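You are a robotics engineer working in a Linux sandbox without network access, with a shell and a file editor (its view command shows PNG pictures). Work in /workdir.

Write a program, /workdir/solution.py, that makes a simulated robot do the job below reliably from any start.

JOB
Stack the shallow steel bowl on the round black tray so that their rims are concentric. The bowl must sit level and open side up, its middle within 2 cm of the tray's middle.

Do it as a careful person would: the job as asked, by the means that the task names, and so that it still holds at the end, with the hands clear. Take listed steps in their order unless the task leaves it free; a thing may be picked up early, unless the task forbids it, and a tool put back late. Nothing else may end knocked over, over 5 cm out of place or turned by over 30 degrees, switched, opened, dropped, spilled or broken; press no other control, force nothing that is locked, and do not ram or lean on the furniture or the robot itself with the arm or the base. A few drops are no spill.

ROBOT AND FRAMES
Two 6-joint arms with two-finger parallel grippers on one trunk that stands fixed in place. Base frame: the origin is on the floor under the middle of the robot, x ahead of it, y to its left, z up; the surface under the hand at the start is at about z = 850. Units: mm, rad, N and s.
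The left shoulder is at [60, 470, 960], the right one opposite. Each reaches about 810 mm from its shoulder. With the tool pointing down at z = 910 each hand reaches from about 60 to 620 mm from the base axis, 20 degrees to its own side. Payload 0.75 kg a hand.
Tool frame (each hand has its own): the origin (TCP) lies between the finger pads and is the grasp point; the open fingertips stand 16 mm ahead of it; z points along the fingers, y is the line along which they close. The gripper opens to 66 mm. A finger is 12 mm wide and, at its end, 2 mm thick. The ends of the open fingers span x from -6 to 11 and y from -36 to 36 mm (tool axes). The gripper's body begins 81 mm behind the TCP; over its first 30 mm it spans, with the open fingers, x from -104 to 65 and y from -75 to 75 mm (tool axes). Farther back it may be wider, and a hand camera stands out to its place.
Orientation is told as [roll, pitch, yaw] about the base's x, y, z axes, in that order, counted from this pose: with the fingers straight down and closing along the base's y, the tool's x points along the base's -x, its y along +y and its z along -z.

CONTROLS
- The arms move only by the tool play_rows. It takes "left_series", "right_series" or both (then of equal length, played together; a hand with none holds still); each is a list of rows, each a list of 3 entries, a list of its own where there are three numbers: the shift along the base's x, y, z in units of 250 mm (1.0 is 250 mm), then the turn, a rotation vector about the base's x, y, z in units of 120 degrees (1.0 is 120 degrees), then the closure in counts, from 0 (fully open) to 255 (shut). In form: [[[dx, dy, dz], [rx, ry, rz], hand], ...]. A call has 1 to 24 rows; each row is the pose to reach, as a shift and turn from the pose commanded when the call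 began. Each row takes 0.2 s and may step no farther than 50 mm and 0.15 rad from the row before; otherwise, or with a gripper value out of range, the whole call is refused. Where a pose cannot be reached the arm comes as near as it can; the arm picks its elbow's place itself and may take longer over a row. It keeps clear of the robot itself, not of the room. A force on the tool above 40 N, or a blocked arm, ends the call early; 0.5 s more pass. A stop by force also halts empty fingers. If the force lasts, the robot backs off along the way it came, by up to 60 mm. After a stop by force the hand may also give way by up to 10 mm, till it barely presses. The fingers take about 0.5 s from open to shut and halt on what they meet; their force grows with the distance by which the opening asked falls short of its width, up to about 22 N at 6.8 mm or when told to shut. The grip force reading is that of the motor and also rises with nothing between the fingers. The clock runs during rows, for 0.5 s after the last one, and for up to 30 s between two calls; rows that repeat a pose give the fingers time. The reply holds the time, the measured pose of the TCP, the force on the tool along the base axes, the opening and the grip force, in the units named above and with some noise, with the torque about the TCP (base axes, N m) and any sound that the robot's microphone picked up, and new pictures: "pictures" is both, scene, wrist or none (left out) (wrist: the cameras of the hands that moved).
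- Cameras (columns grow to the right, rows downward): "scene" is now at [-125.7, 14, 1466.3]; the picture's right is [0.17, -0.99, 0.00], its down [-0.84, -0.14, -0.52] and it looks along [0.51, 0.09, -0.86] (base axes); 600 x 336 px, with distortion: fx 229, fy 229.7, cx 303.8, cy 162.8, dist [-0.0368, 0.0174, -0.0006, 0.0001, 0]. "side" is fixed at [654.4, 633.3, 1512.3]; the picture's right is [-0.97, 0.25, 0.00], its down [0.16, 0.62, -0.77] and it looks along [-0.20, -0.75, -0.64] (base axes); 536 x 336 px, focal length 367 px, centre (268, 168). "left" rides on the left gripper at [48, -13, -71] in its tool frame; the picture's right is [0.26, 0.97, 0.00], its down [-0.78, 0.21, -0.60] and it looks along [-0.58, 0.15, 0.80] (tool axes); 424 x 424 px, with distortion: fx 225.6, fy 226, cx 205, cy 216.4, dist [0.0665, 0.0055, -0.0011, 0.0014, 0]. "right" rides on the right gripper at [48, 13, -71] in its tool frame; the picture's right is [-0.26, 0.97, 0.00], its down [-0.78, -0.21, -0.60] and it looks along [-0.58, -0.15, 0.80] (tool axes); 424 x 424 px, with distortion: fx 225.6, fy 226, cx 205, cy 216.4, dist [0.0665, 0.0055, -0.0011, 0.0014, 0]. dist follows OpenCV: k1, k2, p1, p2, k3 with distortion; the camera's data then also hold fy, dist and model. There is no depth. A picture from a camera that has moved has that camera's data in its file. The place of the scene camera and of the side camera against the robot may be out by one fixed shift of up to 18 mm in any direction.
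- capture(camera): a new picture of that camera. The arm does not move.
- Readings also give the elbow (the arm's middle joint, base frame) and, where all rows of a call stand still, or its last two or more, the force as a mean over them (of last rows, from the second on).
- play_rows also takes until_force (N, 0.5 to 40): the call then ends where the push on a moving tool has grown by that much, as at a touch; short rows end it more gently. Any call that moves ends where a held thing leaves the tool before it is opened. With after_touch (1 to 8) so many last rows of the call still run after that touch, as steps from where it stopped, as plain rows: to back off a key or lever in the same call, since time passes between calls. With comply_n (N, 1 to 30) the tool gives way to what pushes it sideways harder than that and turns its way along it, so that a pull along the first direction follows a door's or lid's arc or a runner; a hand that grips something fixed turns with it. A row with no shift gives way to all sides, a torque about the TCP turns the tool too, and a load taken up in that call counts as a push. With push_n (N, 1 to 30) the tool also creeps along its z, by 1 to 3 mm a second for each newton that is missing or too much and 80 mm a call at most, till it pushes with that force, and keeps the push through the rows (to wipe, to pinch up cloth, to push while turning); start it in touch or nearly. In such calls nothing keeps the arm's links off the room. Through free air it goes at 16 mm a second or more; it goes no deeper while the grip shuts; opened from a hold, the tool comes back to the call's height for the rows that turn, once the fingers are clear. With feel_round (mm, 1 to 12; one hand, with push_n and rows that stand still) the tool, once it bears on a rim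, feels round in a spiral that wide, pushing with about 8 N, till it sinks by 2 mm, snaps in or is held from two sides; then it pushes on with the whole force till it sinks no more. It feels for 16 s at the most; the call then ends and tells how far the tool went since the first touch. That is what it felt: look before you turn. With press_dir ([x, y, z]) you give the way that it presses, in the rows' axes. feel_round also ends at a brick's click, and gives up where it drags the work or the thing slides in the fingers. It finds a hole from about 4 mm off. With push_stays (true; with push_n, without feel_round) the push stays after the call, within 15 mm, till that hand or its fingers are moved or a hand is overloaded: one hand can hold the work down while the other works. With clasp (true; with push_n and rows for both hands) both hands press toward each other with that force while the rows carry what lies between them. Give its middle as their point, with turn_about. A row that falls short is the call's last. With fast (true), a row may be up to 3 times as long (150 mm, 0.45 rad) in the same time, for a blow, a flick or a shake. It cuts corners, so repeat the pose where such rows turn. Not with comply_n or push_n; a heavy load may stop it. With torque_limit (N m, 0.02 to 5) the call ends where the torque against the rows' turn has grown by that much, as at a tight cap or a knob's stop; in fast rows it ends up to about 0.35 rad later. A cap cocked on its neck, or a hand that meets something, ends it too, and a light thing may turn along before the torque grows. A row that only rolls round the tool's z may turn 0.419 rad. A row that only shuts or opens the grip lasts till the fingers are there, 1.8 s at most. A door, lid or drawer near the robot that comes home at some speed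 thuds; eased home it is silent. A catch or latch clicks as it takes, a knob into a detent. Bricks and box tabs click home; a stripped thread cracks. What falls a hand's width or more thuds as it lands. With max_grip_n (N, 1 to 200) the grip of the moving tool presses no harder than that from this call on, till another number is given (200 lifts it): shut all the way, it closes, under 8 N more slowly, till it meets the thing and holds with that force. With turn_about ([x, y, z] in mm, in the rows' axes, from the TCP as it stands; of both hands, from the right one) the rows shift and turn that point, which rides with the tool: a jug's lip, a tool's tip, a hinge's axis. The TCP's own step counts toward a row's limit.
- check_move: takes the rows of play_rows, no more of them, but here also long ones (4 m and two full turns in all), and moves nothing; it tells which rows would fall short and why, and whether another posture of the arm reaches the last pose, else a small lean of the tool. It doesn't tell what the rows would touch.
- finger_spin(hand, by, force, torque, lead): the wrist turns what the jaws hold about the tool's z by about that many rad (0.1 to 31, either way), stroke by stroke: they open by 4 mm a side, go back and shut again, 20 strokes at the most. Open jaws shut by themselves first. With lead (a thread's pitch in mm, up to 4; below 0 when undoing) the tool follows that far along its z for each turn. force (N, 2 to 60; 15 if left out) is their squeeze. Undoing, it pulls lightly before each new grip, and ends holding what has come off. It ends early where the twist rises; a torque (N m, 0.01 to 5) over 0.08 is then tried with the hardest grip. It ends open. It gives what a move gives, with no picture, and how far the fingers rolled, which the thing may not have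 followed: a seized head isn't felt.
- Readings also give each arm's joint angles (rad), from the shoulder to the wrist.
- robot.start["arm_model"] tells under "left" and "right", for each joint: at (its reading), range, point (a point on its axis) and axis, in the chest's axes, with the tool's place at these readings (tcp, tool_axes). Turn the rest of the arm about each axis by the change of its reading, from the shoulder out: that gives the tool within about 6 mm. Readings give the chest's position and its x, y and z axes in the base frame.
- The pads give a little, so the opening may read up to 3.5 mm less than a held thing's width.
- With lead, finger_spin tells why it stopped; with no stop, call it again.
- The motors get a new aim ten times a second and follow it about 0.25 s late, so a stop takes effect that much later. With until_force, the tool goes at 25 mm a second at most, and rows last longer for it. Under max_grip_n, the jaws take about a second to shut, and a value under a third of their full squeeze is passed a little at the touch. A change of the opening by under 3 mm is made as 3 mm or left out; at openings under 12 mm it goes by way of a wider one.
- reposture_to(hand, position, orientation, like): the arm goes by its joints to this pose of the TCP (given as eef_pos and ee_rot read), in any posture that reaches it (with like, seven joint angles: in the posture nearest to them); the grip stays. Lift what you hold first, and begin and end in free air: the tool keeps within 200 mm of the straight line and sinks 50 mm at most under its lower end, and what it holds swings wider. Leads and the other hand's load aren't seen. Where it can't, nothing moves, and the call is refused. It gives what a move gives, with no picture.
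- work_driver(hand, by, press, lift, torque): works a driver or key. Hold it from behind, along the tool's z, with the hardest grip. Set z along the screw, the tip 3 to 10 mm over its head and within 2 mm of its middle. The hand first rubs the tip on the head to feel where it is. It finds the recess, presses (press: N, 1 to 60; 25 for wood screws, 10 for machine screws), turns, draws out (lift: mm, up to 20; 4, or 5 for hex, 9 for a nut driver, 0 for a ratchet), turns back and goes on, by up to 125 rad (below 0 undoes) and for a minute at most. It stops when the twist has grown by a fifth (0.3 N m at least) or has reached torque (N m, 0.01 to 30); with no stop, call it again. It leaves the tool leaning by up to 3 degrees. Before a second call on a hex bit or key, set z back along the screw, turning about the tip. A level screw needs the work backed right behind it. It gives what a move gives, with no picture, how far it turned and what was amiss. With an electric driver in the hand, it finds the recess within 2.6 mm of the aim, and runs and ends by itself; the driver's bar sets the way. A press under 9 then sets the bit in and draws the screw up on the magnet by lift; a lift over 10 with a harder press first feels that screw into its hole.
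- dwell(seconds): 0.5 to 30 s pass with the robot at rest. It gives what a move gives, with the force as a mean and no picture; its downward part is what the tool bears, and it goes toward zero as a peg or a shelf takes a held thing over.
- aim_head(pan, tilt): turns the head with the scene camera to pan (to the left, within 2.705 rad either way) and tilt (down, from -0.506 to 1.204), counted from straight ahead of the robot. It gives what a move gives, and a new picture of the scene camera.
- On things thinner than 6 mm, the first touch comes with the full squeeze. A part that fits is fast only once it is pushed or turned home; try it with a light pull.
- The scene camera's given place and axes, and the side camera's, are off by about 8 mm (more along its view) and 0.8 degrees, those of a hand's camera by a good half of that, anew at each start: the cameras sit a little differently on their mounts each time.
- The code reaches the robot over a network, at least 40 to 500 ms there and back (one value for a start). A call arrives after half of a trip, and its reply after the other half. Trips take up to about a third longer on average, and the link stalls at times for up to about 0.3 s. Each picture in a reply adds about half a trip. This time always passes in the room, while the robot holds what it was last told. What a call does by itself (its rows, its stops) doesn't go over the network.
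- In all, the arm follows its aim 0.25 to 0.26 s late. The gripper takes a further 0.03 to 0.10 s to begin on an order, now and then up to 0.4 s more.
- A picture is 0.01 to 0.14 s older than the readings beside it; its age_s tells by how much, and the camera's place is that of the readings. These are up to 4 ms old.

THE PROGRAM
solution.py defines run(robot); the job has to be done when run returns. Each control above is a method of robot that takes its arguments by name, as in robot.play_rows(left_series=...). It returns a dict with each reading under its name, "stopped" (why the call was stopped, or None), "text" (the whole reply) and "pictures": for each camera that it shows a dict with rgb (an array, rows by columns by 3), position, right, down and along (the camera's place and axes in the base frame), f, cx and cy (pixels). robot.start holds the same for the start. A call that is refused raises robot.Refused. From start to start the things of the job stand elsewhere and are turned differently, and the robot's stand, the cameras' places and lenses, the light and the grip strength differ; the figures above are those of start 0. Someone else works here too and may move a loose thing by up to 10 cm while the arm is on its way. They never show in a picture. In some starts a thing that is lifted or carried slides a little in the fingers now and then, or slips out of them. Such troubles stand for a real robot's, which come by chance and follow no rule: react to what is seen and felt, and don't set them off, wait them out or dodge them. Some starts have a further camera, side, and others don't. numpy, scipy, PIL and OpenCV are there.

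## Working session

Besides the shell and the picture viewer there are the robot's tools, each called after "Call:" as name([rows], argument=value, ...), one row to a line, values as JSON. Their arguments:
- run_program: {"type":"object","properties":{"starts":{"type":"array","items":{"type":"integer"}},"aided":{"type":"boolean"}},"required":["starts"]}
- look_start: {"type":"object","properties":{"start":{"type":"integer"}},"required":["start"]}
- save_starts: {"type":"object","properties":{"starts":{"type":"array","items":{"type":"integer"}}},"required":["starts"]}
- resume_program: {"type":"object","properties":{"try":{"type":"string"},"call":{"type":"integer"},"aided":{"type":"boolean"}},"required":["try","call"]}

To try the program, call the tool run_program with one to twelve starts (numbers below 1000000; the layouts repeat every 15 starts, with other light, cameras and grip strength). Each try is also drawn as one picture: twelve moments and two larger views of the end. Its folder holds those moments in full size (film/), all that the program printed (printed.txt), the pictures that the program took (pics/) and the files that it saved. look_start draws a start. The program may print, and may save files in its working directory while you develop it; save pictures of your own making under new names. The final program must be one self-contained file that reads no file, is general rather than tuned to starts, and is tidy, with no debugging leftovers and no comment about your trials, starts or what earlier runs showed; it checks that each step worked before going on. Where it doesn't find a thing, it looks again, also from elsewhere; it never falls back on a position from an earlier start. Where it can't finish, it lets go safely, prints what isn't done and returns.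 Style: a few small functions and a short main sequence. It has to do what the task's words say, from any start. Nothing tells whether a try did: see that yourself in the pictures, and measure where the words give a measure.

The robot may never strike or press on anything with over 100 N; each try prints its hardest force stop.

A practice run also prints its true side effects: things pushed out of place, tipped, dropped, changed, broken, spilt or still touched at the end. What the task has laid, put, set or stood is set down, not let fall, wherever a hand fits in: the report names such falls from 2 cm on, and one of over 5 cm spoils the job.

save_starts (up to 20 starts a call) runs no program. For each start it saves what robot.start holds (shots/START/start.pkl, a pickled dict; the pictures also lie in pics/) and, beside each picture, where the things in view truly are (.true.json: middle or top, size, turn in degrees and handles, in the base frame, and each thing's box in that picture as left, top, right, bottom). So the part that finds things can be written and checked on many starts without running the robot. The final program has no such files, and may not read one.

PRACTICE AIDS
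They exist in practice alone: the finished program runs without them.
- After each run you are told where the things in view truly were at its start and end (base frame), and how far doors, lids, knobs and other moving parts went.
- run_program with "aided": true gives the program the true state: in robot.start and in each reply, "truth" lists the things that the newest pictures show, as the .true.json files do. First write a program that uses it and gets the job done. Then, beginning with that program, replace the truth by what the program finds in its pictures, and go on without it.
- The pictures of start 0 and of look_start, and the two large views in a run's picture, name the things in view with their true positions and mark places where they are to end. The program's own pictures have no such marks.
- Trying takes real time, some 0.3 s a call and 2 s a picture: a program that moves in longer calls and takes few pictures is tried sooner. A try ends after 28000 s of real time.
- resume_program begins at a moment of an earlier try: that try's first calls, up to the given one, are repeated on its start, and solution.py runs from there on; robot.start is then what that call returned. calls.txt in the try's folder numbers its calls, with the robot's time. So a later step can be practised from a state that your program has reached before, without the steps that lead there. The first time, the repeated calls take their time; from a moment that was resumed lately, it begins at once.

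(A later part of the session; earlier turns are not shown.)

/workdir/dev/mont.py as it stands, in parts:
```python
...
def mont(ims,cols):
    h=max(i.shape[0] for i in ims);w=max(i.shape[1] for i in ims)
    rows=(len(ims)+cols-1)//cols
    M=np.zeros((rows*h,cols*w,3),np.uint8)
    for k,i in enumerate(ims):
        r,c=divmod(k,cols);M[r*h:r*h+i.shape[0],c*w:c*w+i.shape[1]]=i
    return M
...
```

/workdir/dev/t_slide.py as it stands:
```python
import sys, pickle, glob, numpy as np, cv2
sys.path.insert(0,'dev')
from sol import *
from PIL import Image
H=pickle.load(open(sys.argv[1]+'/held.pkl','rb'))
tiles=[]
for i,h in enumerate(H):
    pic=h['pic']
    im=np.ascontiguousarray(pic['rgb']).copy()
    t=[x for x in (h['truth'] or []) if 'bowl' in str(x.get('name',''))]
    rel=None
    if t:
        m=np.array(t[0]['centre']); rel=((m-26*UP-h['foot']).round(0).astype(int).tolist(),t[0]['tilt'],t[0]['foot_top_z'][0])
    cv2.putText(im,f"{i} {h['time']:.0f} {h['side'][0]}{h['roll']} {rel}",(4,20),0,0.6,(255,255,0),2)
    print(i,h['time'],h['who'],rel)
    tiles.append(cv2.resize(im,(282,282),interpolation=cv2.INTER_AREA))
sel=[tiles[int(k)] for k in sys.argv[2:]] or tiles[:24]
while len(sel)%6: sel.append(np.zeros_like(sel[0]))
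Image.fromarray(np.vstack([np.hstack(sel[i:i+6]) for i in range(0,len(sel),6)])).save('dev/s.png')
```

```bash
cd /workdir; sed -n '10,400p' runs/008_start100/log.txt | cut -c1-175 | sed 's/_p<//' | grep -v withdraw
```

```text
   find bowl wrist span 30 foot [ 454.1 -311.   850.7] d [ 32.9 -35.3   0.6] lean [ 0.3 -2.7] score 0.05
  16.6 r set_grip                at [ 328. -344.  949.] err [-0.8 -0.2 -0.7] 0.1deg F [-0.6, 1.3, 7.2] gap 50.0 slide 0 TRUE [473.0, -363.0, 876.0] low 0.0 tilt 0
   find tray scene span (350, 650) foot [669.8 136.3 866.5] d [169.8 136.3  16.5] lean [-0.3 -0.2] score 0.51
   find bowl scene span (350, 650) foot [ 467.8 -337.9  867.8] d [ -32.2 -337.9   -0.7] lean [-0. -0.] score 0.47
  27.5 r pick_up                 at [ 354. -310. 1054.] err [ 1.9 -3.2  3.9] 0.8deg F [-2.9, -3.9, 3.0] gap 66.0 slide 0 TRUE [473.0, -363.0, 876.0] low 0.0 tilt 0
   TRUE [473.0, -363.0, 876.0] low 0.0 tilt 0
   find bowl wrist span 70 foot [ 471.3 -359.   850.6] d [  3.5 -21.2   0.6] lean [ 0.2 -2.5] score 0.52
  29.9 r settle                  at [ 365. -403.  951.] err [-0.1  1.4  2.9] 0.8deg F [0.3, 1.9, 8.8] gap 50.0 slide 0 TRUE [473.0, -363.0, 876.0] low 0.0 tilt 0
   TRUE [473.0, -363.0, 876.0] low 0.0 tilt 0
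   find bowl wrist span 30 foot [ 474.8 -365.7  851.7] d [ 3.5 -6.7  1.1] lean [-0.1 -1.4] score 0.32
  31.6 r pick_up                 at [ 374. -403.  931.] err [ 0.2 -1.2 -1.5] 0.2deg F [1.3, -2.1, 8.5] gap 50.0 slide 0 TRUE [473.0, -363.0, 876.0] low 0.0 tilt 0
  33.1 r settle                  at [ 391. -395.  891.] err [-0.2  0.4 -0.9] 0.6deg F [-3.7, -1.2, 7.2] gap 50.0 slide 0 TRUE [473.0, -363.0, 876.0] low 0.0 tilt 0
  34.7 r set_grip                at [ 392. -394.  891.] err [ 0.9  0.4 -0.1] 0.5deg F [-1.2, -1.0, 8.8] gap 2.4 slide 0 TRUE [470.0, -353.0, 877.0] low -2.0 tilt 1
   TRUE [470.0, -353.0, 877.0] low -2.0 tilt 1
   find disc wrist span 20 foot [ 472.2 -356.1  852.5] d [-3.1 11.2 14.8] lean [-2.  -0.7] score 0.41
   TRUE [470.0, -353.0, 877.0] low -2.0 tilt 1
   find disc wrist span 20 foot [ 472.2 -356.1  852.6] d [-3.1 11.2 14.9] lean [-1.9 -0.6] score 0.39
  37.2 r settle                  at [ 385. -396.  917.] err [ -6.9  -1.4 -17. ] 2.6deg F [0.2, -0.8, -14.5] gap 2.4 slide 0 TRUE [462.0, -353.0, 898.0] low 16.0 tilt 3
  38.4 r settle                  at [ 392. -393.  934.] err [ 0.2  1.1 -0.3] 0.4deg F [1.9, 1.1, -14.3] gap 2.4 slide 0 TRUE [470.0, -351.0, 918.0] low 40.0 tilt 1
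  39.5 r carry                   at [ 386. -360.  937.] err [ 1.  -2.2  2.9] 0.5deg F [4.9, -0.3, -7.7] gap 2.4 slide 0 TRUE [459.0, -313.0, 923.0] low 44.0 tilt 1
   TRUE [459.0, -312.0, 923.0] low 44.0 tilt 1
   find disc wrist span 20 foot [ 460.5 -315.1  899.4] d [-6.1 12.1 15.1] lean [-0.6 -0.2] score 0.43
  40.8 r carry                   at [ 377. -323.  942.] err [-0.7 -1.3  7.8] 1.4deg F [-12.4, -6.6, -2.3] gap 2.4 slide 0 TRUE [447.0, -269.0, 929.0] low 50.0 tilt 2
   TRUE [447.0, -268.0, 929.0] low 50.0 tilt 2
   find disc wrist span 20 foot [ 448.4 -270.6  906. ] d [-6.9 13.5 16.8] lean [-1.2 -0.9] score 0.47
  42.2 r carry                   at [ 372. -286.  936.] err [ 1.1 -0.1  1.1] 0.5deg F [-12.5, -7.7, -5.1] gap 2.4 slide 0 TRUE [438.0, -228.0, 921.0] low 42.0 tilt 1
   TRUE [438.0, -227.0, 920.0] low 42.0 tilt 1
   find disc wrist span 20 foot [ 440.  -229.5  896.2] d [-7.3 11.1 13.7] lean [-0.7 -0.6] score 0.48
  43.7 r carry                   at [ 366. -248.  936.] err [0.9 0.7 0.2] 0.2deg F [-11.9, -9.0, -4.0] gap 2.4 slide 1 TRUE [427.0, -185.0, 921.0] low 43.0 tilt 1
   TRUE [427.0, -185.0, 921.0] low 43.0 tilt 1
   find disc wrist span 20 foot [ 428.6 -186.7  897.6] d [-8.8 10.9 16. ] lean [-0.4 -0.6] score 0.48
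  45.0 r carry                   at [ 360. -214.  934.] err [ 0.7 -2.4 -0.6] 0.2deg F [-10.6, -9.8, -5.0] gap 2.4 slide 0 TRUE [416.0, -147.0, 918.0] low 41.0 tilt 1
   TRUE [416.0, -146.0, 919.0] low 41.0 tilt 1
   find disc wrist span 20 foot [ 418.8 -148.   893.8] d [-8.7 10.5 13. ] lean [-0.6 -0.1] score 0.53
  46.6 r carry                   at [ 355. -175.  935.] err [ 0.8 -0.6 -1.5] 0.2deg F [-10.0, -10.0, -4.5] gap 2.4 slide 2 TRUE [406.0, -104.0, 920.0] low 42.0 tilt 1
   TRUE [406.0, -104.0, 920.0] low 42.0 tilt 1
   find disc wrist span 20 foot [ 408.7 -104.9  894.7] d [-9.1  9.6 14.9] lean [-0.6 -0.1] score 0.54
  48.0 r carry                   at [ 350. -136.  935.] err [ 0.9  0.5 -0.9] 0.2deg F [-9.6, -12.3, -4.9] gap 2.4 slide 2 TRUE [395.0, -62.0, 920.0] low 42.0 tilt 1
   TRUE [395.0, -61.0, 920.0] low 42.0 tilt 1
   find disc wrist span 20 foot [398.  -61.9 894.9] d [-10.2   9.2  14.4] lean [-0.7  0. ] score 0.55
  49.4 r carry                   at [345. -98. 936.] err [ 0.9  0.3 -0.3] 0.2deg F [-10.7, -13.3, -4.4] gap 2.4 slide 2 TRUE [385.0, -21.0, 921.0] low 44.0 tilt 1
   TRUE [385.0, -21.0, 921.0] low 44.0 tilt 1
   find disc wrist span 20 foot [387.5 -20.8 896.1] d [-11.    8.3  15. ] lean [-0.2 -0.1] score 0.54
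  50.8 r settle                  at [344. -97. 936.] err [ 0.   2.1 -0.2] 0.3deg F [-7.0, -10.9, -1.8] gap 2.4 slide 2 TRUE [384.0, -19.0, 921.0] low 44.0 tilt 1
   find tray scene span 120 foot [670.1 136.3 866.4] d [ 0.3  0.  -0.1] lean [-0.3 -0.2] score 0.52
  56.8 r lower<set_within_reach  at [346. -96. 917.] err [  1.8   3.  -19.4] 0.9deg F [2.6, 2.2, 5.8] gap 2.4 slide 2 TRUE [386.0, -18.0, 903.0] low 24.0 tilt 1
  62.2 r lower<set_within_reach  at [344. -98. 892.] err [ -0.3   0.2 -25.2] 0.3deg F [2.2, 0.6, 5.7] gap 2.4 slide 2 TRUE [384.0, -21.0, 877.0] low -2.0 tilt 1
  67.7 r lower<set_within_reach  at [344. -98. 890.] err [-0.7  0.8 -1.6] 0.4deg F [0.0, 1.0, 7.0] gap 2.4 slide 2 TRUE [383.0, -20.0, 877.0] low -1.0 tilt 1
  69.3 r set_grip                at [344. -98. 888.] err [ 0.2 -0.4 -1.7] 0.1deg F [-2.8, -4.3, 2.3] gap 50.0 slide 0 TRUE [384.0, -20.0, 876.0] low 0.0 tilt 0
   find tray scene span (350, 650) foot [677.9 137.2 865.1] d [177.9 137.2  15.1] lean [-0.  -0.1] score 0.54
   find bowl scene span (350, 650) foot [389.5  -2.4 865.8] d [-110.5   -2.4   -1.3] lean [ 0.1 -0. ] score 0.49
  81.2 l pick_up                 at [ 275.   45. 1050.] err [-3.2  1.9  0.2] 1.7deg F [-4.1, 11.3, -2.2] gap 66.0 slide 0 TRUE [384.0, -20.0, 876.0] low 0.0 tilt 0
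   TRUE [384.0, -20.0, 876.0] low 0.0 tilt 0
   find bowl wrist span 70 foot [382.9 -20.8 860.8] d [ -6.5 -18.4  10.8] lean [ 1.2 -1.1] score 0.55
  83.3 l settle                  at [320.  64. 966.] err [-2.9 -3.3  5.8] 0.7deg F [-0.1, -4.2, 7.0] gap 50.0 slide 0 TRUE [384.0, -20.0, 876.0] low 0.0 tilt 0
  84.3 l settle                  at [324.  66. 960.] err [ 0.9 -0.6 -0.6] 0.4deg F [-0.8, -1.1, 5.3] gap 50.0 slide 0 TRUE [384.0, -20.0, 876.0] low 0.0 tilt 0
   TRUE [384.0, -20.0, 876.0] low 0.0 tilt 0
   find bowl wrist span 30 foot [384.6 -19.4 860.6] d [ 1.6  1.3 -0.2] lean [ 0.7 -0.5] score 0.30
  86.0 l pick_up                 at [326.  68. 944.] err [1. 1. 0.] 0.2deg F [0.6, -3.2, 7.0] gap 50.0 slide 0 TRUE [384.0, -20.0, 876.0] low 0.0 tilt 0
  87.7 l settle                  at [334.  56. 897.] err [-2.1  4.8 -6.1] 0.7deg F [-7.5, 11.7, 1.3] gap 50.0 slide 0 TRUE [384.0, -20.0, 876.0] low 0.0 tilt 0
  88.7 l settle                  at [339.  51. 903.] err [ 3.3 -0.  -0. ] 0.4deg F [-2.1, 4.0, 3.3] gap 50.0 slide 0 TRUE [384.0, -20.0, 876.0] low 0.0 tilt 0
  90.3 l set_grip                at [339.  51. 903.] err [ 0.  -0.5  0.1] 0.5deg F [-2.7, 4.5, 3.2] gap 2.4 slide 0 TRUE [386.0, -30.0, 877.0] low -1.0 tilt 1
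   TRUE [386.0, -30.0, 877.0] low -1.0 tilt 1
   find disc wrist span 20 foot [388.3 -30.5 859.1] d [-0.8 -9.7  9. ] lean [-1.2 -0.2] score 0.47
   TRUE [386.0, -30.0, 877.0] low -1.0 tilt 1
   find disc wrist span 20 foot [388.2 -30.5 859.2] d [-0.8 -9.7  9.1] lean [-1.2 -0.2] score 0.47
  92.9 l settle                  at [338.  52. 928.] err [ -0.8   1.2 -19.5] 2.4deg F [-2.4, 2.4, -10.3] gap 2.4 slide 0 TRUE [385.0, -30.0, 888.0] low 6.0 tilt 4
  94.1 l settle                  at [339.  50. 944.] err [ 0.1 -1.2 -3. ] 0.5deg F [-1.1, -0.6, -10.5] gap 2.4 slide 0 TRUE [386.0, -33.0, 908.0] low 29.0 tilt 2
  95.1 l carry                   at [368.  65. 950.] err [-2.9 -0.1  2.3] 0.5deg F [-3.8, 1.3, -9.5] gap 2.4 slide 0 TRUE [419.0, -16.0, 915.0] low 37.0 tilt 1
   TRUE [420.0, -16.0, 915.0] low 37.0 tilt 1
   find disc wrist span 20 foot [422.2 -15.9 896.6] d [  0.  -12.4  -0.1] lean [ 0.  -0.8] score 0.52
  96.5 l carry                   at [404.  78. 973.] err [ 0.8 -1.2 16.3] 1.8deg F [-12.1, 11.4, -5.5] gap 2.4 slide 9 TRUE [460.0, -1.0, 940.0] low 64.0 tilt 0
   TRUE [460.0, -1.0, 940.0] low 64.0 tilt 0
   find disc wrist span 20 foot [ 4.624e+02 -5.000e-01  9.217e+02] d [  0.4 -13.4  11. ] lean [-0.4 -0.1] score 0.51
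  97.9 l carry                   at [436.  92. 955.] err [-0.1 -2.   0.9] 0.2deg F [-13.6, 12.9, -5.5] gap 2.4 slide 7 TRUE [495.0, 17.0, 920.0] low 41.0 tilt 2
   TRUE [495.0, 17.0, 920.0] low 41.0 tilt 2
   find disc wrist span 20 foot [497.7  17.7 901. ] d [  0.6 -11.9   5.7] lean [ 0.6 -1.1] score 0.47
  99.3 l carry                   at [468. 108. 957.] err [-1.  -0.2 -1.1] 0.2deg F [-14.5, 12.5, -5.3] gap 2.4 slide 10 TRUE [531.0, 37.0, 921.0] low 42.0 tilt 2
   TRUE [532.0, 37.0, 921.0] low 42.0 tilt 2
   find disc wrist span 20 foot [534.8  37.4 901.2] d [  2.5 -11.4   8. ] lean [ 0.2 -1. ] score 0.39
 100.7 l carry                   at [502. 122. 958.] err [ 0.4  0.1 -0.5] 0.3deg F [-17.3, 12.1, -5.8] gap 2.4 slide 11 TRUE [569.0, 54.0, 924.0] low 45.0 tilt 1
   TRUE [569.0, 54.0, 923.0] low 45.0 tilt 1
   find disc wrist span 20 foot [571.2  55.4 904.8] d [  1.5 -11.1  10.9] lean [-0.3 -1.2] score 0.35
 102.1 l carry                   at [536. 136. 957.] err [1.6 0.6 0. ] 0.2deg F [-19.1, 11.6, -5.3] gap 2.4 slide 10 TRUE [607.0, 72.0, 922.0] low 43.0 tilt 2
   TRUE [608.0, 72.0, 921.0] low 43.0 tilt 2
   find disc wrist span 20 foot [609.7  72.3 902.6] d [  2.7 -12.2   8.2] lean [ 0.2 -1.1] score 0.42
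 103.5 l carry                   at [567. 147. 957.] err [-1.  -1.3 -1. ] 0.5deg F [-20.9, 12.2, -6.7] gap 2.4 slide 10 TRUE [641.0, 87.0, 921.0] low 43.0 tilt 2
   TRUE [641.0, 87.0, 921.0] low 42.0 tilt 2
   find disc wrist span 20 foot [643.2  87.4 902.3] d [  2.7 -12.7   8.9] lean [ 0.6 -1.1] score 0.48
 104.9 l carry                   at [602. 162. 957.] err [-0.1 -0.4 -0.7] 0.2deg F [-23.7, 13.8, -7.3] gap 2.4 slide 10 TRUE [679.0, 106.0, 922.0] low 44.0 tilt 2
   TRUE [680.0, 106.0, 922.0] low 44.0 tilt 2
   find disc wrist span 20 foot [682.  107.  903.1] d [  4.6 -11.4   9.4] lean [ 0.4 -1. ] score 0.50
 106.3 l settle                  at [602. 161. 957.] err [ 0.6 -0.6 -0.6] 0.2deg F [-22.6, 13.1, -6.9] gap 2.4 slide 10 TRUE [680.0, 106.0, 922.0] low 44.0 tilt 2
   find tray scene span 120 foot [677.7 136.8 865.4] d [-0.2 -0.4  0.4] lean [-0.1 -0.1] score 0.24
   find bowl scene span 80 foot [682.9 121.8 910. ] d [  4.4 -14.8  -0.1] lean [0.8 0.7] score 0.28
   TRUE [680.0, 106.0, 922.0] low 43.0 tilt 2
   find disc wrist span 20 foot [682.2 106.8 903. ] d [  4.1 -11.5   9.1] lean [ 0.6 -1. ] score 0.50
 108.5 l carry                   at [597. 175. 933.] err [  0.7  -0.8 -24.8] 2.5deg F [27.3, -16.4, -0.7] gap 2.4 slide 10 TRUE [674.0, 122.0, 894.0] low 11.0 tilt 4
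   TRUE [675.0, 122.0, 895.0] low 13.0 tilt 4
   find disc wrist span 20 foot [677.4 122.9 874.9] d [ 3.6 -9.9  5.4] lean [ 1.7 -1.5] score 0.43
 110.3 l settle                  at [598. 176. 959.] err [ 0.3  0.8 -2.2] 0.2deg F [-1.8, 1.3, -11.0] gap 2.4 slide 14 TRUE [675.0, 122.0, 920.0] low 37.0 tilt 4
 111.3 l settle                  at [598. 176. 965.] err [ 1.5 -0.1  4.3] 0.4deg F [26.6, -15.2, 2.1] gap 2.4 slide 14 TRUE [677.0, 121.0, 931.0] low 53.0 tilt 1
 112.3 l settle                  at [597. 176. 960.] err [ 0.5  0.5 -0.7] 0.4deg F [27.2, -15.4, 1.0] gap 2.4 slide 14 TRUE [676.0, 122.0, 926.0] low 48.0 tilt 1
 117.7 l lower<set_on_tray       at [597. 177. 915.] err [  0.    1.4 -45.8] 2.6deg F [10.2, -5.4, 7.9] gap 2.4 slide 14 TRUE [678.0, 121.0, 882.0] low 1.0 tilt 2
 123.2 l lower<set_on_tray       at [597. 176. 908.] err [ 0.4  0.5 -6.8] 1.2deg F [-11.5, 7.1, 7.3] gap 2.7 slide 14 TRUE [679.0, 118.0, 889.0] low -7.0 tilt 11
 128.6 l lower<set_on_tray       at [597. 175. 891.] err [  0.6  -0.7 -16.4] 0.5deg F [1.0, -0.3, 6.4] gap 3.7 slide 14 TRUE [676.0, 118.0, 901.0] low -25.0 tilt 29
 134.0 l lower<set_on_tray       at [596. 175. 887.] err [-0.6 -0.2 -4.8] 0.5deg F [1.8, -0.3, 7.9] gap 3.7 slide 14 TRUE [673.0, 119.0, 904.0] low -30.0 tilt 34
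 139.4 l lower<set_on_tray       at [597. 175. 886.] err [ 0.3 -1.  -0.6] 0.1deg F [11.3, -6.6, 7.2] gap 3.7 slide 14 TRUE [674.0, 119.0, 904.0] low -31.0 tilt 35
   find tray scene span 120 foot [675.2 136.6 865.6] d [-2.8 -0.6  0.5] lean [-0.1 -0.1] score 0.25
   find bowl scene span 25 foot [673.7 133.4 869.2] d [-4.5 -2.7  0.2] lean [-2.2 -0.3] score 0.21
 143.0 l set_grip                at [597. 174. 887.] err [ 0.1 -0.3  0.7] 0.2deg F [6.5, -4.3, 2.0] gap 50.7 slide 0 TRUE [689.0, 112.0, 880.0] low 4.0 tilt 0
   find tray scene span (350, 650) foot [678.8 136.9 864.8] d [178.8 136.9  14.8] lean [-0.1 -0.1] score 0.47
   find bowl scene span (350, 650) foot [693.8 133.1 867.4] d [193.8 133.1   0.7] lean [-0.1 -0.1] score 0.41
 155.5 l pick_up                 at [ 572.  128. 1043.] err [-2.7  4.7 -6.9] 1.3deg F [-24.6, 18.4, -12.1] gap 66.0 slide 0 TRUE [681.0, 117.0, 880.0] low 4.0 tilt 0
   TRUE [681.0, 117.0, 880.0] low 4.0 tilt 0
   find bowl wrist span 70 foot [682.2 115.9 864.7] d [-11.6 -17.2  14.7] lean [-0.7 -0.3] score 0.56
 157.6 l settle                  at [577. 165. 939.] err [ -2.8  -2.5 -19.3] 2.3deg F [22.8, -14.4, 2.1] gap 50.7 slide 0 TRUE [681.0, 117.0, 880.0] low 4.0 tilt 0
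 158.6 l settle                  at [580. 167. 959.] err [ 0.7 -0.7  0.2] 0.1deg F [22.4, -14.5, 2.5] gap 50.7 slide 0 TRUE [681.0, 117.0, 880.0] low 4.0 tilt 0
   TRUE [681.0, 117.0, 880.0] low 4.0 tilt 0
   find bowl wrist span 30 foot [682.5 117.3 862.7] d [ 0.4  1.4 -1.9] lean [ 0.1 -1. ] score 0.33
 160.3 l pick_up                 at [587. 166. 967.] err [-1.5  0.8 21.6] 2.3deg F [-21.2, 11.7, -5.5] gap 50.7 slide 0 TRUE [681.0, 117.0, 880.0] low 4.0 tilt 0
 162.1 l settle                  at [604. 158. 902.] err [-1.8  1.  -2.2] 0.8deg F [-20.5, 11.1, -0.2] gap 50.7 slide 0 TRUE [681.0, 117.0, 880.0] low 4.0 tilt 0
 163.8 l set_grip                at [605. 158. 902.] err [ 0.9  0.6 -0.2] 0.1deg F [-21.1, 12.4, -0.2] gap 2.4 slide 0 TRUE [684.0, 115.0, 880.0] low 4.0 tilt 0
   TRUE [684.0, 115.0, 880.0] low 4.0 tilt 0
   find disc wrist span 20 foot [686.5 115.  860.8] d [ 4.8 -2.3 11.5] lean [-0.5 -0.4] score 0.50
   TRUE [684.0, 115.0, 880.0] low 4.0 tilt 0
   find disc wrist span 20 foot [686.6 114.9 860.8] d [ 4.9 -2.3 11.5] lean [-0.5 -0.4] score 0.48
 166.3 l settle                  at [605. 158. 932.] err [  0.6  -0.1 -13.1] 1.0deg F [-14.2, 8.6, -7.0] gap 2.4 slide 0 TRUE [688.0, 113.0, 885.0] low -2.0 tilt 6
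 167.5 l settle                  at [606. 159. 936.] err [ 1.2  0.5 -8.7] 0.9deg F [9.3, -4.4, -2.8] gap 2.4 slide 0 TRUE [688.0, 114.0, 886.0] low -4.0 tilt 8
 168.5 l settle                  at [606. 158. 939.] err [ 1.3  0.  -5.5] 0.5deg F [30.0, -16.2, 1.2] gap 2.4 slide 0 TRUE [687.0, 114.0, 887.0] low -5.0 tilt 9
 169.6 l carry                   at [592. 163. 947.] err [ 0.4 -1.3  2.6] 0.5deg F [25.7, -15.4, 1.6] gap 2.7 slide 0 TRUE [669.0, 117.0, 890.0] low -10.0 tilt 13
   TRUE [669.0, 117.0, 890.0] low -10.0 tilt 13
   find disc wrist span 20 foot [666.1 117.8 886.9] d [-1.  -1.9 -7.3] lean [-0.1 -0.3] score 0.32
 171.2 l settle                  at [590. 163. 960.] err [-1.1  0.  -4. ] 0.5deg F [-1.4, 0.4, -10.9] gap 2.7 slide 19 TRUE [665.0, 120.0, 894.0] low -15.0 tilt 18
 172.2 l settle                  at [591. 163. 962.] err [-0.9 -0.6 -1. ] 0.4deg F [1.3, -1.8, -10.4] gap 2.7 slide 19 TRUE [664.0, 119.0, 895.0] low -17.0 tilt 20
 173.2 l settle                  at [592. 163. 968.] err [ 0.5 -1.3  4.8] 0.7deg F [17.5, -10.7, -2.4] gap 3.1 slide 19 TRUE [662.0, 121.0, 897.0] low -20.0 tilt 22
 174.2 l settle                  at [592. 164. 966.] err [ 0.4 -0.1  2.9] 0.6deg F [25.2, -16.2, 2.2] gap 3.1 slide 19 TRUE [663.0, 122.0, 897.0] low -18.0 tilt 21
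   find tray scene span 120 foot [675.6 136.2 865.2] d [-3.3 -0.7  0.4] lean [-0.2 -0.1] score 0.35
   find bowl scene span 80 foot [673.9  94.7 909.6] d [ -5.3 -42.   -0.2] lean [ 1.1 -0.6] score 0.22
   TRUE [663.0, 122.0, 897.0] low -18.0 tilt 21
   find disc wrist span 20 foot [658.9 123.5 897.5] d [-8.2  2.7  3. ] lean [-0.2 -0.6] score 0.27
 176.4 l carry                   at [590. 166. 969.] err [-1.1  1.  -2.7] 0.3deg F [-3.7, 1.9, -9.3] gap 3.1 slide 27 TRUE [660.0, 124.0, 898.0] low -20.0 tilt 23
   TRUE [660.0, 124.0, 898.0] low -20.0 tilt 23
   find disc wrist span 20 foot [657.1 125.2 896.3] d [-8.6  3.2  7.4] lean [ 1.  -0.3] score 0.25
 178.3 l settle                  at [592. 164. 987.] err [ 0.6 -0.6 10.8] 0.6deg F [13.2, -8.0, 5.9] gap 0.0 slide 32 TRUE [684.0, 112.0, 880.0] low 4.0 tilt 0 !! , tilt: [
 180.3 l set_grip                at [592. 164. 987.] err [ 0.   0.  -0.2] 0.0deg F [1.6, -1.6, 1.5] gap 50.7 slide 0 TRUE [684.0, 112.0, 880.0] low 4.0 tilt 0
   find tray scene span (350, 650) foot [678.1 137.2 863.2] d [178.1 137.2  13.2] lean [-0.1 -0.1] score 0.47
   find bowl scene span (350, 650) foot [692.8 127.3 866.1] d [192.8 127.3   0.9] lean [-0.1 -0.1] score 0.35
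 192.9 l pick_up                 at [ 571.  123. 1045.] err [-2.3  4.4 -5.5] 1.3deg F [-23.1, 16.7, -11.2] gap 65.6 slide 0 TRUE [684.0, 112.0, 880.0] low 4.0 tilt 0
   TRUE [684.0, 112.0, 880.0] low 4.0 tilt 0
   find bowl wrist span 70 foot [685.5 111.2 864.7] d [ -7.3 -16.2  14.7] lean [-0.7 -0.2] score 0.55
 195.0 l settle                  at [582. 162. 938.] err [ -1.1  -2.3 -20.5] 2.2deg F [23.9, -15.6, 1.1] gap 50.7 slide 0 TRUE [684.0, 112.0, 880.0] low 4.0 tilt 0
 196.0 l settle                  at [583. 163. 958.] err [-0.7 -1.1 -0.3] 0.3deg F [18.1, -11.7, 0.8] gap 50.7 slide 0 TRUE [684.0, 112.0, 880.0] low 4.0 tilt 0
   TRUE [684.0, 112.0, 880.0] low 4.0 tilt 0
   find bowl wrist span 30 foot [686.  112.6 862.7] d [ 0.5  1.5 -2. ] lean [ 0.1 -0.9] score 0.33
 197.8 l pick_up                 at [592. 162. 966.] err [-1.3  0.8 20.8] 2.3deg F [-21.5, 12.8, -5.4] gap 50.7 slide 0 TRUE [684.0, 112.0, 880.0] low 4.0 tilt 0
 199.6 l settle                  at [607. 155. 903.] err [-2.1  2.2 -1.5] 0.5deg F [-18.9, 10.7, 0.3] gap 50.7 slide 0 TRUE [684.0, 112.0, 880.0] low 4.0 tilt 0
 201.2 l set_grip                at [608. 154. 902.] err [ 0.6 -0.8 -0.8] 0.2deg F [-22.7, 12.2, 0.1] gap 2.4 slide 0 TRUE [687.0, 111.0, 880.0] low 4.0 tilt 0
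   TRUE [687.0, 111.0, 880.0] low 4.0 tilt 0
   find disc wrist span 20 foot [689.9 110.6 861.1] d [ 5.2 -2.  11.8] lean [-0.3 -0.1] score 0.50
   TRUE [687.0, 111.0, 880.0] low 4.0 tilt 0
   find disc wrist span 20 foot [690.3 110.7 860.8] d [ 5.6 -1.9 11.5] lean [-0.4 -0.1] score 0.50
 203.9 l settle                  at [608. 154. 934.] err [  0.4   0.2 -10.8] 1.0deg F [-19.5, 10.7, -7.5] gap 2.4 slide 0 TRUE [688.0, 112.0, 909.0] low 30.0 tilt 2
 205.1 l settle                  at [610. 155. 936.] err [ 2.2  0.8 -8.7] 0.7deg F [20.2, -11.1, 1.6] gap 2.4 slide 0 TRUE [689.0, 112.0, 912.0] low 33.0 tilt 2
 206.2 l settle                  at [609. 155. 936.] err [ 0.7  0.5 -8.8] 0.9deg F [2.9, -2.2, -7.9] gap 2.4 slide 0 TRUE [688.0, 112.0, 911.0] low 31.0 tilt 2
 207.2 l carry                   at [594. 162. 948.] err [ 0.1 -3.2  3. ] 0.2deg F [25.7, -16.0, 0.6] gap 2.4 slide 0 TRUE [673.0, 118.0, 925.0] low 48.0 tilt 1
   TRUE [673.0, 118.0, 925.0] low 47.0 tilt 1
   find disc wrist span 20 foot [675.2 118.3 905.8] d [ 5.  -1.  11.4] lean [ 0.  -0.1] score 0.56
 208.6 l settle                  at [594. 166. 945.] err [-0.5  0.3  0.1] 0.2deg F [25.8, -16.4, 0.8] gap 2.4 slide 1 TRUE [672.0, 122.0, 922.0] low 45.0 tilt 1
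   find tray scene span 120 foot [679.6 138.6 863.6] d [1.4 1.3 0.4] lean [-0.2 -0.1] score 0.27
   find bowl scene span 80 foot [676.2 137.7 908.1] d [-1.4  0.2 -0.2] lean [0.2 0.1] score 0.24
   TRUE [672.0, 122.0, 922.0] low 45.0 tilt 1
   find disc wrist span 20 foot [674.9 122.2 903.4] d [ 5.4 -0.6 11.8] lean [ 0.1 -0. ] score 0.56
 210.7 l carry                   at [594. 166. 946.] err [-0.6  0.1  0.5] 0.4deg F [22.8, -14.6, -0.2] gap 2.4 slide 1 TRUE [672.0, 121.0, 923.0] low 45.0 tilt 1
   TRUE [672.0, 121.0, 923.0] low 45.0 tilt 1
   find disc wrist span 20 foot [674.6 120.8 903.8] d [ 5.1 -1.8 11.8] lean [0.1 0.2] score 0.55
 212.1 l settle                  at [594. 166. 946.] err [-0.5  0.7  1.1] 0.3deg F [-3.3, 0.6, -8.7] gap 2.4 slide 1 TRUE [672.0, 121.0, 923.0] low 46.0 tilt 1
 217.7 l lower<set_on_tray       at [595. 168. 905.] err [  0.6   2.  -41.5] 2.5deg F [0.5, -0.4, 2.8] gap 2.4 slide 1 TRUE [674.0, 123.0, 885.0] low 6.0 tilt 2
 223.1 l lower<set_on_tray       at [597. 166. 900.] err [ 2.6  0.1 -5.2] 2.0deg F [-16.3, 10.0, 7.6] gap 2.4 slide 1 TRUE [676.0, 121.0, 882.0] low 1.0 tilt 3
 228.6 l lower<set_on_tray       at [597. 165. 900.] err [ 2.7 -0.4  0.4] 0.4deg F [-6.1, 4.4, 7.2] gap 2.4 slide 1 TRUE [676.0, 120.0, 882.0] low 1.0 tilt 3
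   find tray scene span 120 foot [673.9 136.7 863.9] d [-4.2 -0.5  0.7] lean [-0.2 -0.1] score 0.35
   find bowl scene span 25 foot [685.8 137.  867.5] d [4.9 0.2 0.3] lean [-3.2 -0.5] score 0.34
 232.0 l set_grip                at [597. 165. 900.] err [ 0.2 -0.2  0.5] 0.1deg F [-7.6, 4.5, -2.9] gap 50.7 slide 0 TRUE [677.0, 119.0, 880.0] low 4.0 tilt 0
   find tray scene span (350, 650) foot [678.9 136.7 865.6] d [178.9 136.7  15.6] lean [-0.1 -0.1] score 0.49
   find bowl scene span (350, 650) foot [687.2 135.  868.7] d [187.2 135.    1. ] lean [-0.2 -0.1] score 0.37
```

```bash
cd /workdir; grep -n capture runs/008_start100/calls.txt | tr '\n' ';' | cut -c1-2500; ls runs/008_start100/pics/*left.png | tr '\n' ' ' | sed 's#runs/008_start100/pics/##g'; cat dev/mont.py
```

```text
5:5 12.2 s capture;7:7 14.7 s capture;13:13 27.6 s capture;15:15 30.0 s capture;19:19 34.8 s capture;20:20 35.1 s capture;24:24 39.6 s capture;26:26 40.9 s capture;28:28 42.3 s capture;30:30 43.8 s capture;32:32 45.1 s capture;34:34 46.7 s capture;36:36 48.1 s capture;38:38 49.5 s capture;40:40 50.9 s capture;49:49 81.3 s capture;52:52 84.5 s capture;57:57 90.4 s capture;58:58 90.8 s capture;62:62 95.2 s capture;64:64 96.6 s capture;66:66 98.0 s capture;68:68 99.4 s capture;70:70 100.8 s capture;72:72 102.2 s capture;74:74 103.6 s capture;76:76 105.0 s capture;78:78 106.4 s capture;79:79 107.4 s capture;81:81 108.6 s capture;90:90 139.5 s capture;96:96 155.6 s capture;99:99 158.7 s capture;103:103 163.8 s capture;104:104 164.2 s capture;109:109 169.7 s capture;114:114 174.3 s capture;115:115 175.3 s capture;117:117 176.5 s capture;124:124 193.0 s capture;127:127 196.1 s capture;131:131 201.3 s capture;132:132 201.8 s capture;137:137 207.3 s capture;139:139 208.7 s capture;140:140 209.7 s capture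;142:142 210.8 s capture;147:147 228.7 s capture;
000_left.png 062_left.png 065_left.png 071_left.png 072_left.png 077_left.png 079_left.png 082_left.png 084_left.png 086_left.png 088_left.png 091_left.png 093_left.png 096_left.png 098_left.png 117_left.png 121_left.png 125_left.png 126_left.png 132_left.png 138_left.png 140_left.png 148_left.png 151_left.png 156_left.png 157_left.png 162_left.png 166_left.png 168_left.png import pickle,sys,numpy as np,cv2
def mont(ims,cols):
    h=max(i.shape[0] for i in ims);w=max(i.shape[1] for i in ims)
    rows=(len(ims)+cols-1)//cols
    M=np.zeros((rows*h,cols*w,3),np.uint8)
    for k,i in enumerate(ims):
        r,c=divmod(k,cols);M[r*h:r*h+i.shape[0],c*w:c*w+i.shape[1]]=i
    return M
if __name__=='__main__':
  for cam,cols in (('scene',3),('side',3),('right',4),('left',4)):
    ims=[]
    for i in range(15):
        s=pickle.load(open(f'shots/{i}/start.pkl','rb'))
        im=s['pictures'][cam]['rgb'][:,:,::-1].copy()
        cv2.putText(im,str(i),(5,20),0,0.7,(0,255,255),2)
        ims.append(im)
    cv2.imwrite(f'dev/m_{cam}.png',mont(ims,cols))
```

```bash
cd /workdir; cat > dev/mp.py <<'EOF'
import sys,cv2,numpy as np
sys.path.insert(0,'dev')
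from mont import mont
d=sys.argv[1]; cols=int(sys.argv[2]); ims=[]
for n in sys.argv[3:]:
    im=cv2.imread(f'{d}/pics/{n}.png'); cv2.putText(im,n,(5,20),0,0.7,(0,255,255),2); ims.append(im)
cv2.imwrite('dev/s.png',mont(ims,cols))
EOF
python dev/mp.py runs/008_start100 4 071_left 077_left 084_left 098_left 125_left 132_left 138_left 140_left 156_left 162_left 168_left; ls runs/008_start100/pics/*scene.png
```

```text
runs/008_start100/pics/000_scene.png
runs/008_start100/pics/004_scene.png
runs/008_start100/pics/014_scene.png
runs/008_start100/pics/048_scene.png
runs/008_start100/pics/059_scene.png
runs/008_start100/pics/095_scene.png
runs/008_start100/pics/110_scene.png
runs/008_start100/pics/115_scene.png
runs/008_start100/pics/137_scene.png
runs/008_start100/pics/146_scene.png
runs/008_start100/pics/165_scene.png
runs/008_start100/pics/174_scene.png
runs/008_start100/pics/178_scene.png
```

View /workdir/dev/s.png

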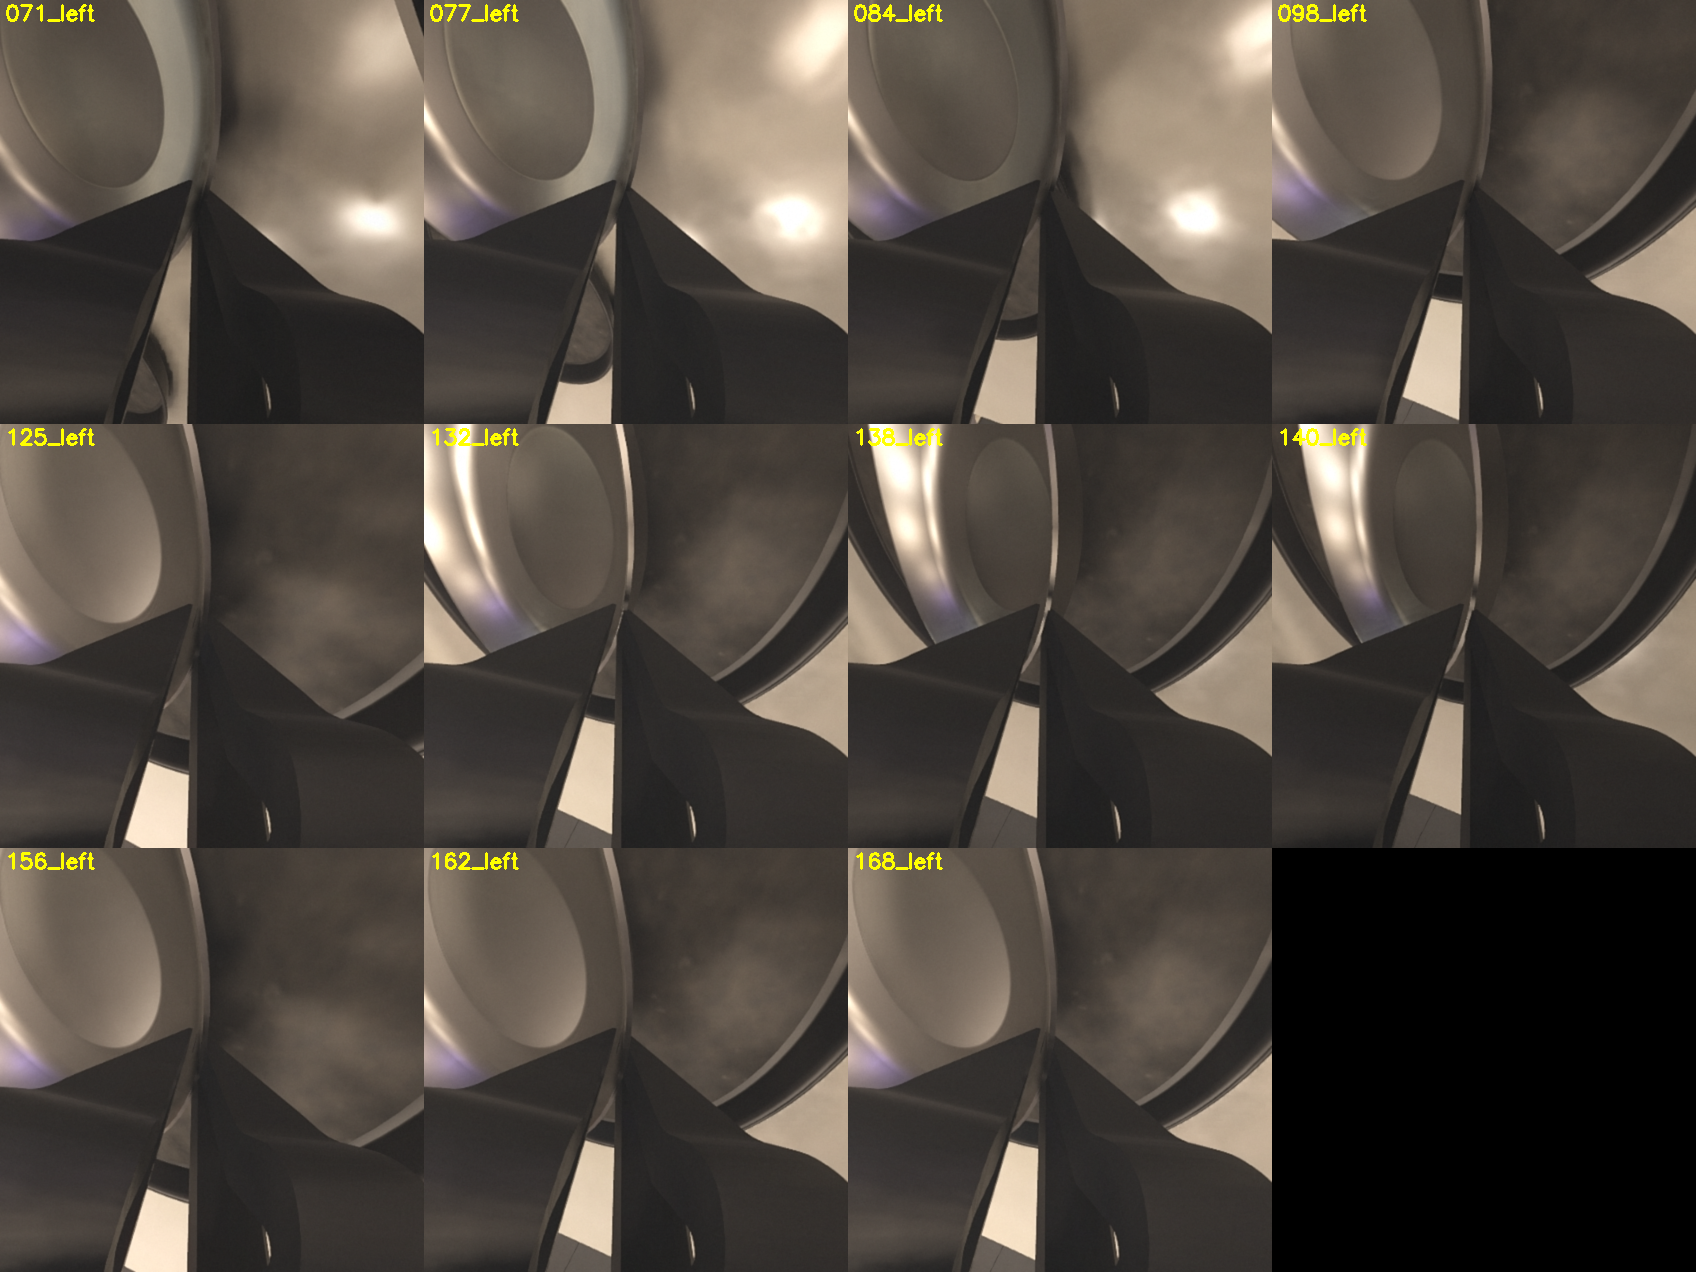

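```bash
cd /workdir; sed -n 38,52p runs/007_start112/log.txt | cut -c1-170; grep -n 'l pick_up' -A22 runs/008_start112/log.txt | head -34 | cut -c1-170; python dev/t_slide.py runs/007_start112 >/dev/null
```

```text
   find bowl scene span (350, 650) foot [3.462e+02 7.000e-01 8.247e+02] d [-153.8    0.7    0.2] lean [0.1 0. ] score 0.54
  74.0 l _p<move<pick_up            at [ 230.   58. 1048.] err [-7.9  4.5 -2.4] 1.5deg F [-3.7, 14.7, -5.3] gap 65.9 0.0
   find bowl wrist span 70 foot [352.6  18.6 831.9] d [  6.3  17.8 -18.1] lean [ 1.2 -2.3] score 0.56
  76.7 l _p<move<settle             at [302. 101. 940.] err [ 2.8 -2.7  7.5] 0.7deg F [0.5, -2.9, 7.1] gap 50.0 0.0
  77.7 l _p<move<settle             at [300. 104. 933.] err [ 0.7  0.4 -0.2] 0.2deg F [1.1, -0.4, 6.1] gap 50.0 0.1
   find bowl wrist span 30 foot [347.1  14.2 827.7] d [-5.4 -4.4 -4.2] lean [ 0.6 -1.9] score 0.26
  79.5 l _p<move<pick_up            at [293.  99. 912.] err [-0.5 -1.  -1.1] 0.4deg F [2.5, -2.0, 7.2] gap 50.0 0.1
  80.9 l _p<move<settle             at [299.  89. 873.] err [-3.6  3.9  0.8] 0.7deg F [-10.1, 14.9, 9.9] gap 50.3 0.7
  82.0 l _p<move<settle             at [302.  85. 873.] err [-0.8 -0.4  0.9] 0.2deg F [-11.5, 17.7, 13.2] gap 50.4 0.9
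  83.8 l _p<move<set_grip           at [304.  79. 875.] err [ 2.  -6.2  1.7] 1.4deg F [-3.4, 2.4, 6.7] gap 9.0 27.7
  85.6 l _p<move<settle             at [301.  86. 887.] err [ -3.2   6.9 -25.4] 3.4deg F [-0.8, -0.1, -11.4] gap 2.7 27.0
  87.0 l _p<move<settle             at [306.  78. 909.] err [ 2.4 -0.5 -3.6] 0.8deg F [-0.2, 1.5, -12.8] gap 2.7 27.0
  88.1 l _p<move<settle             at [307.  77. 918.] err [ 2.6 -2.2  5.4] 0.7deg F [8.9, -13.6, -4.6] gap 2.7 26.9
  89.3 l _p<move<carry              at [310. 118. 920.] err [-1.4 -4.3  3.3] 0.8deg F [9.8, -13.3, -5.4] gap 2.7 27.2
  90.8 l _p<move<carry              at [316. 169. 918.] err [-0.4  2.2  1.8] 0.4deg F [10.4, -13.2, -3.3] gap 2.7 27.0
```

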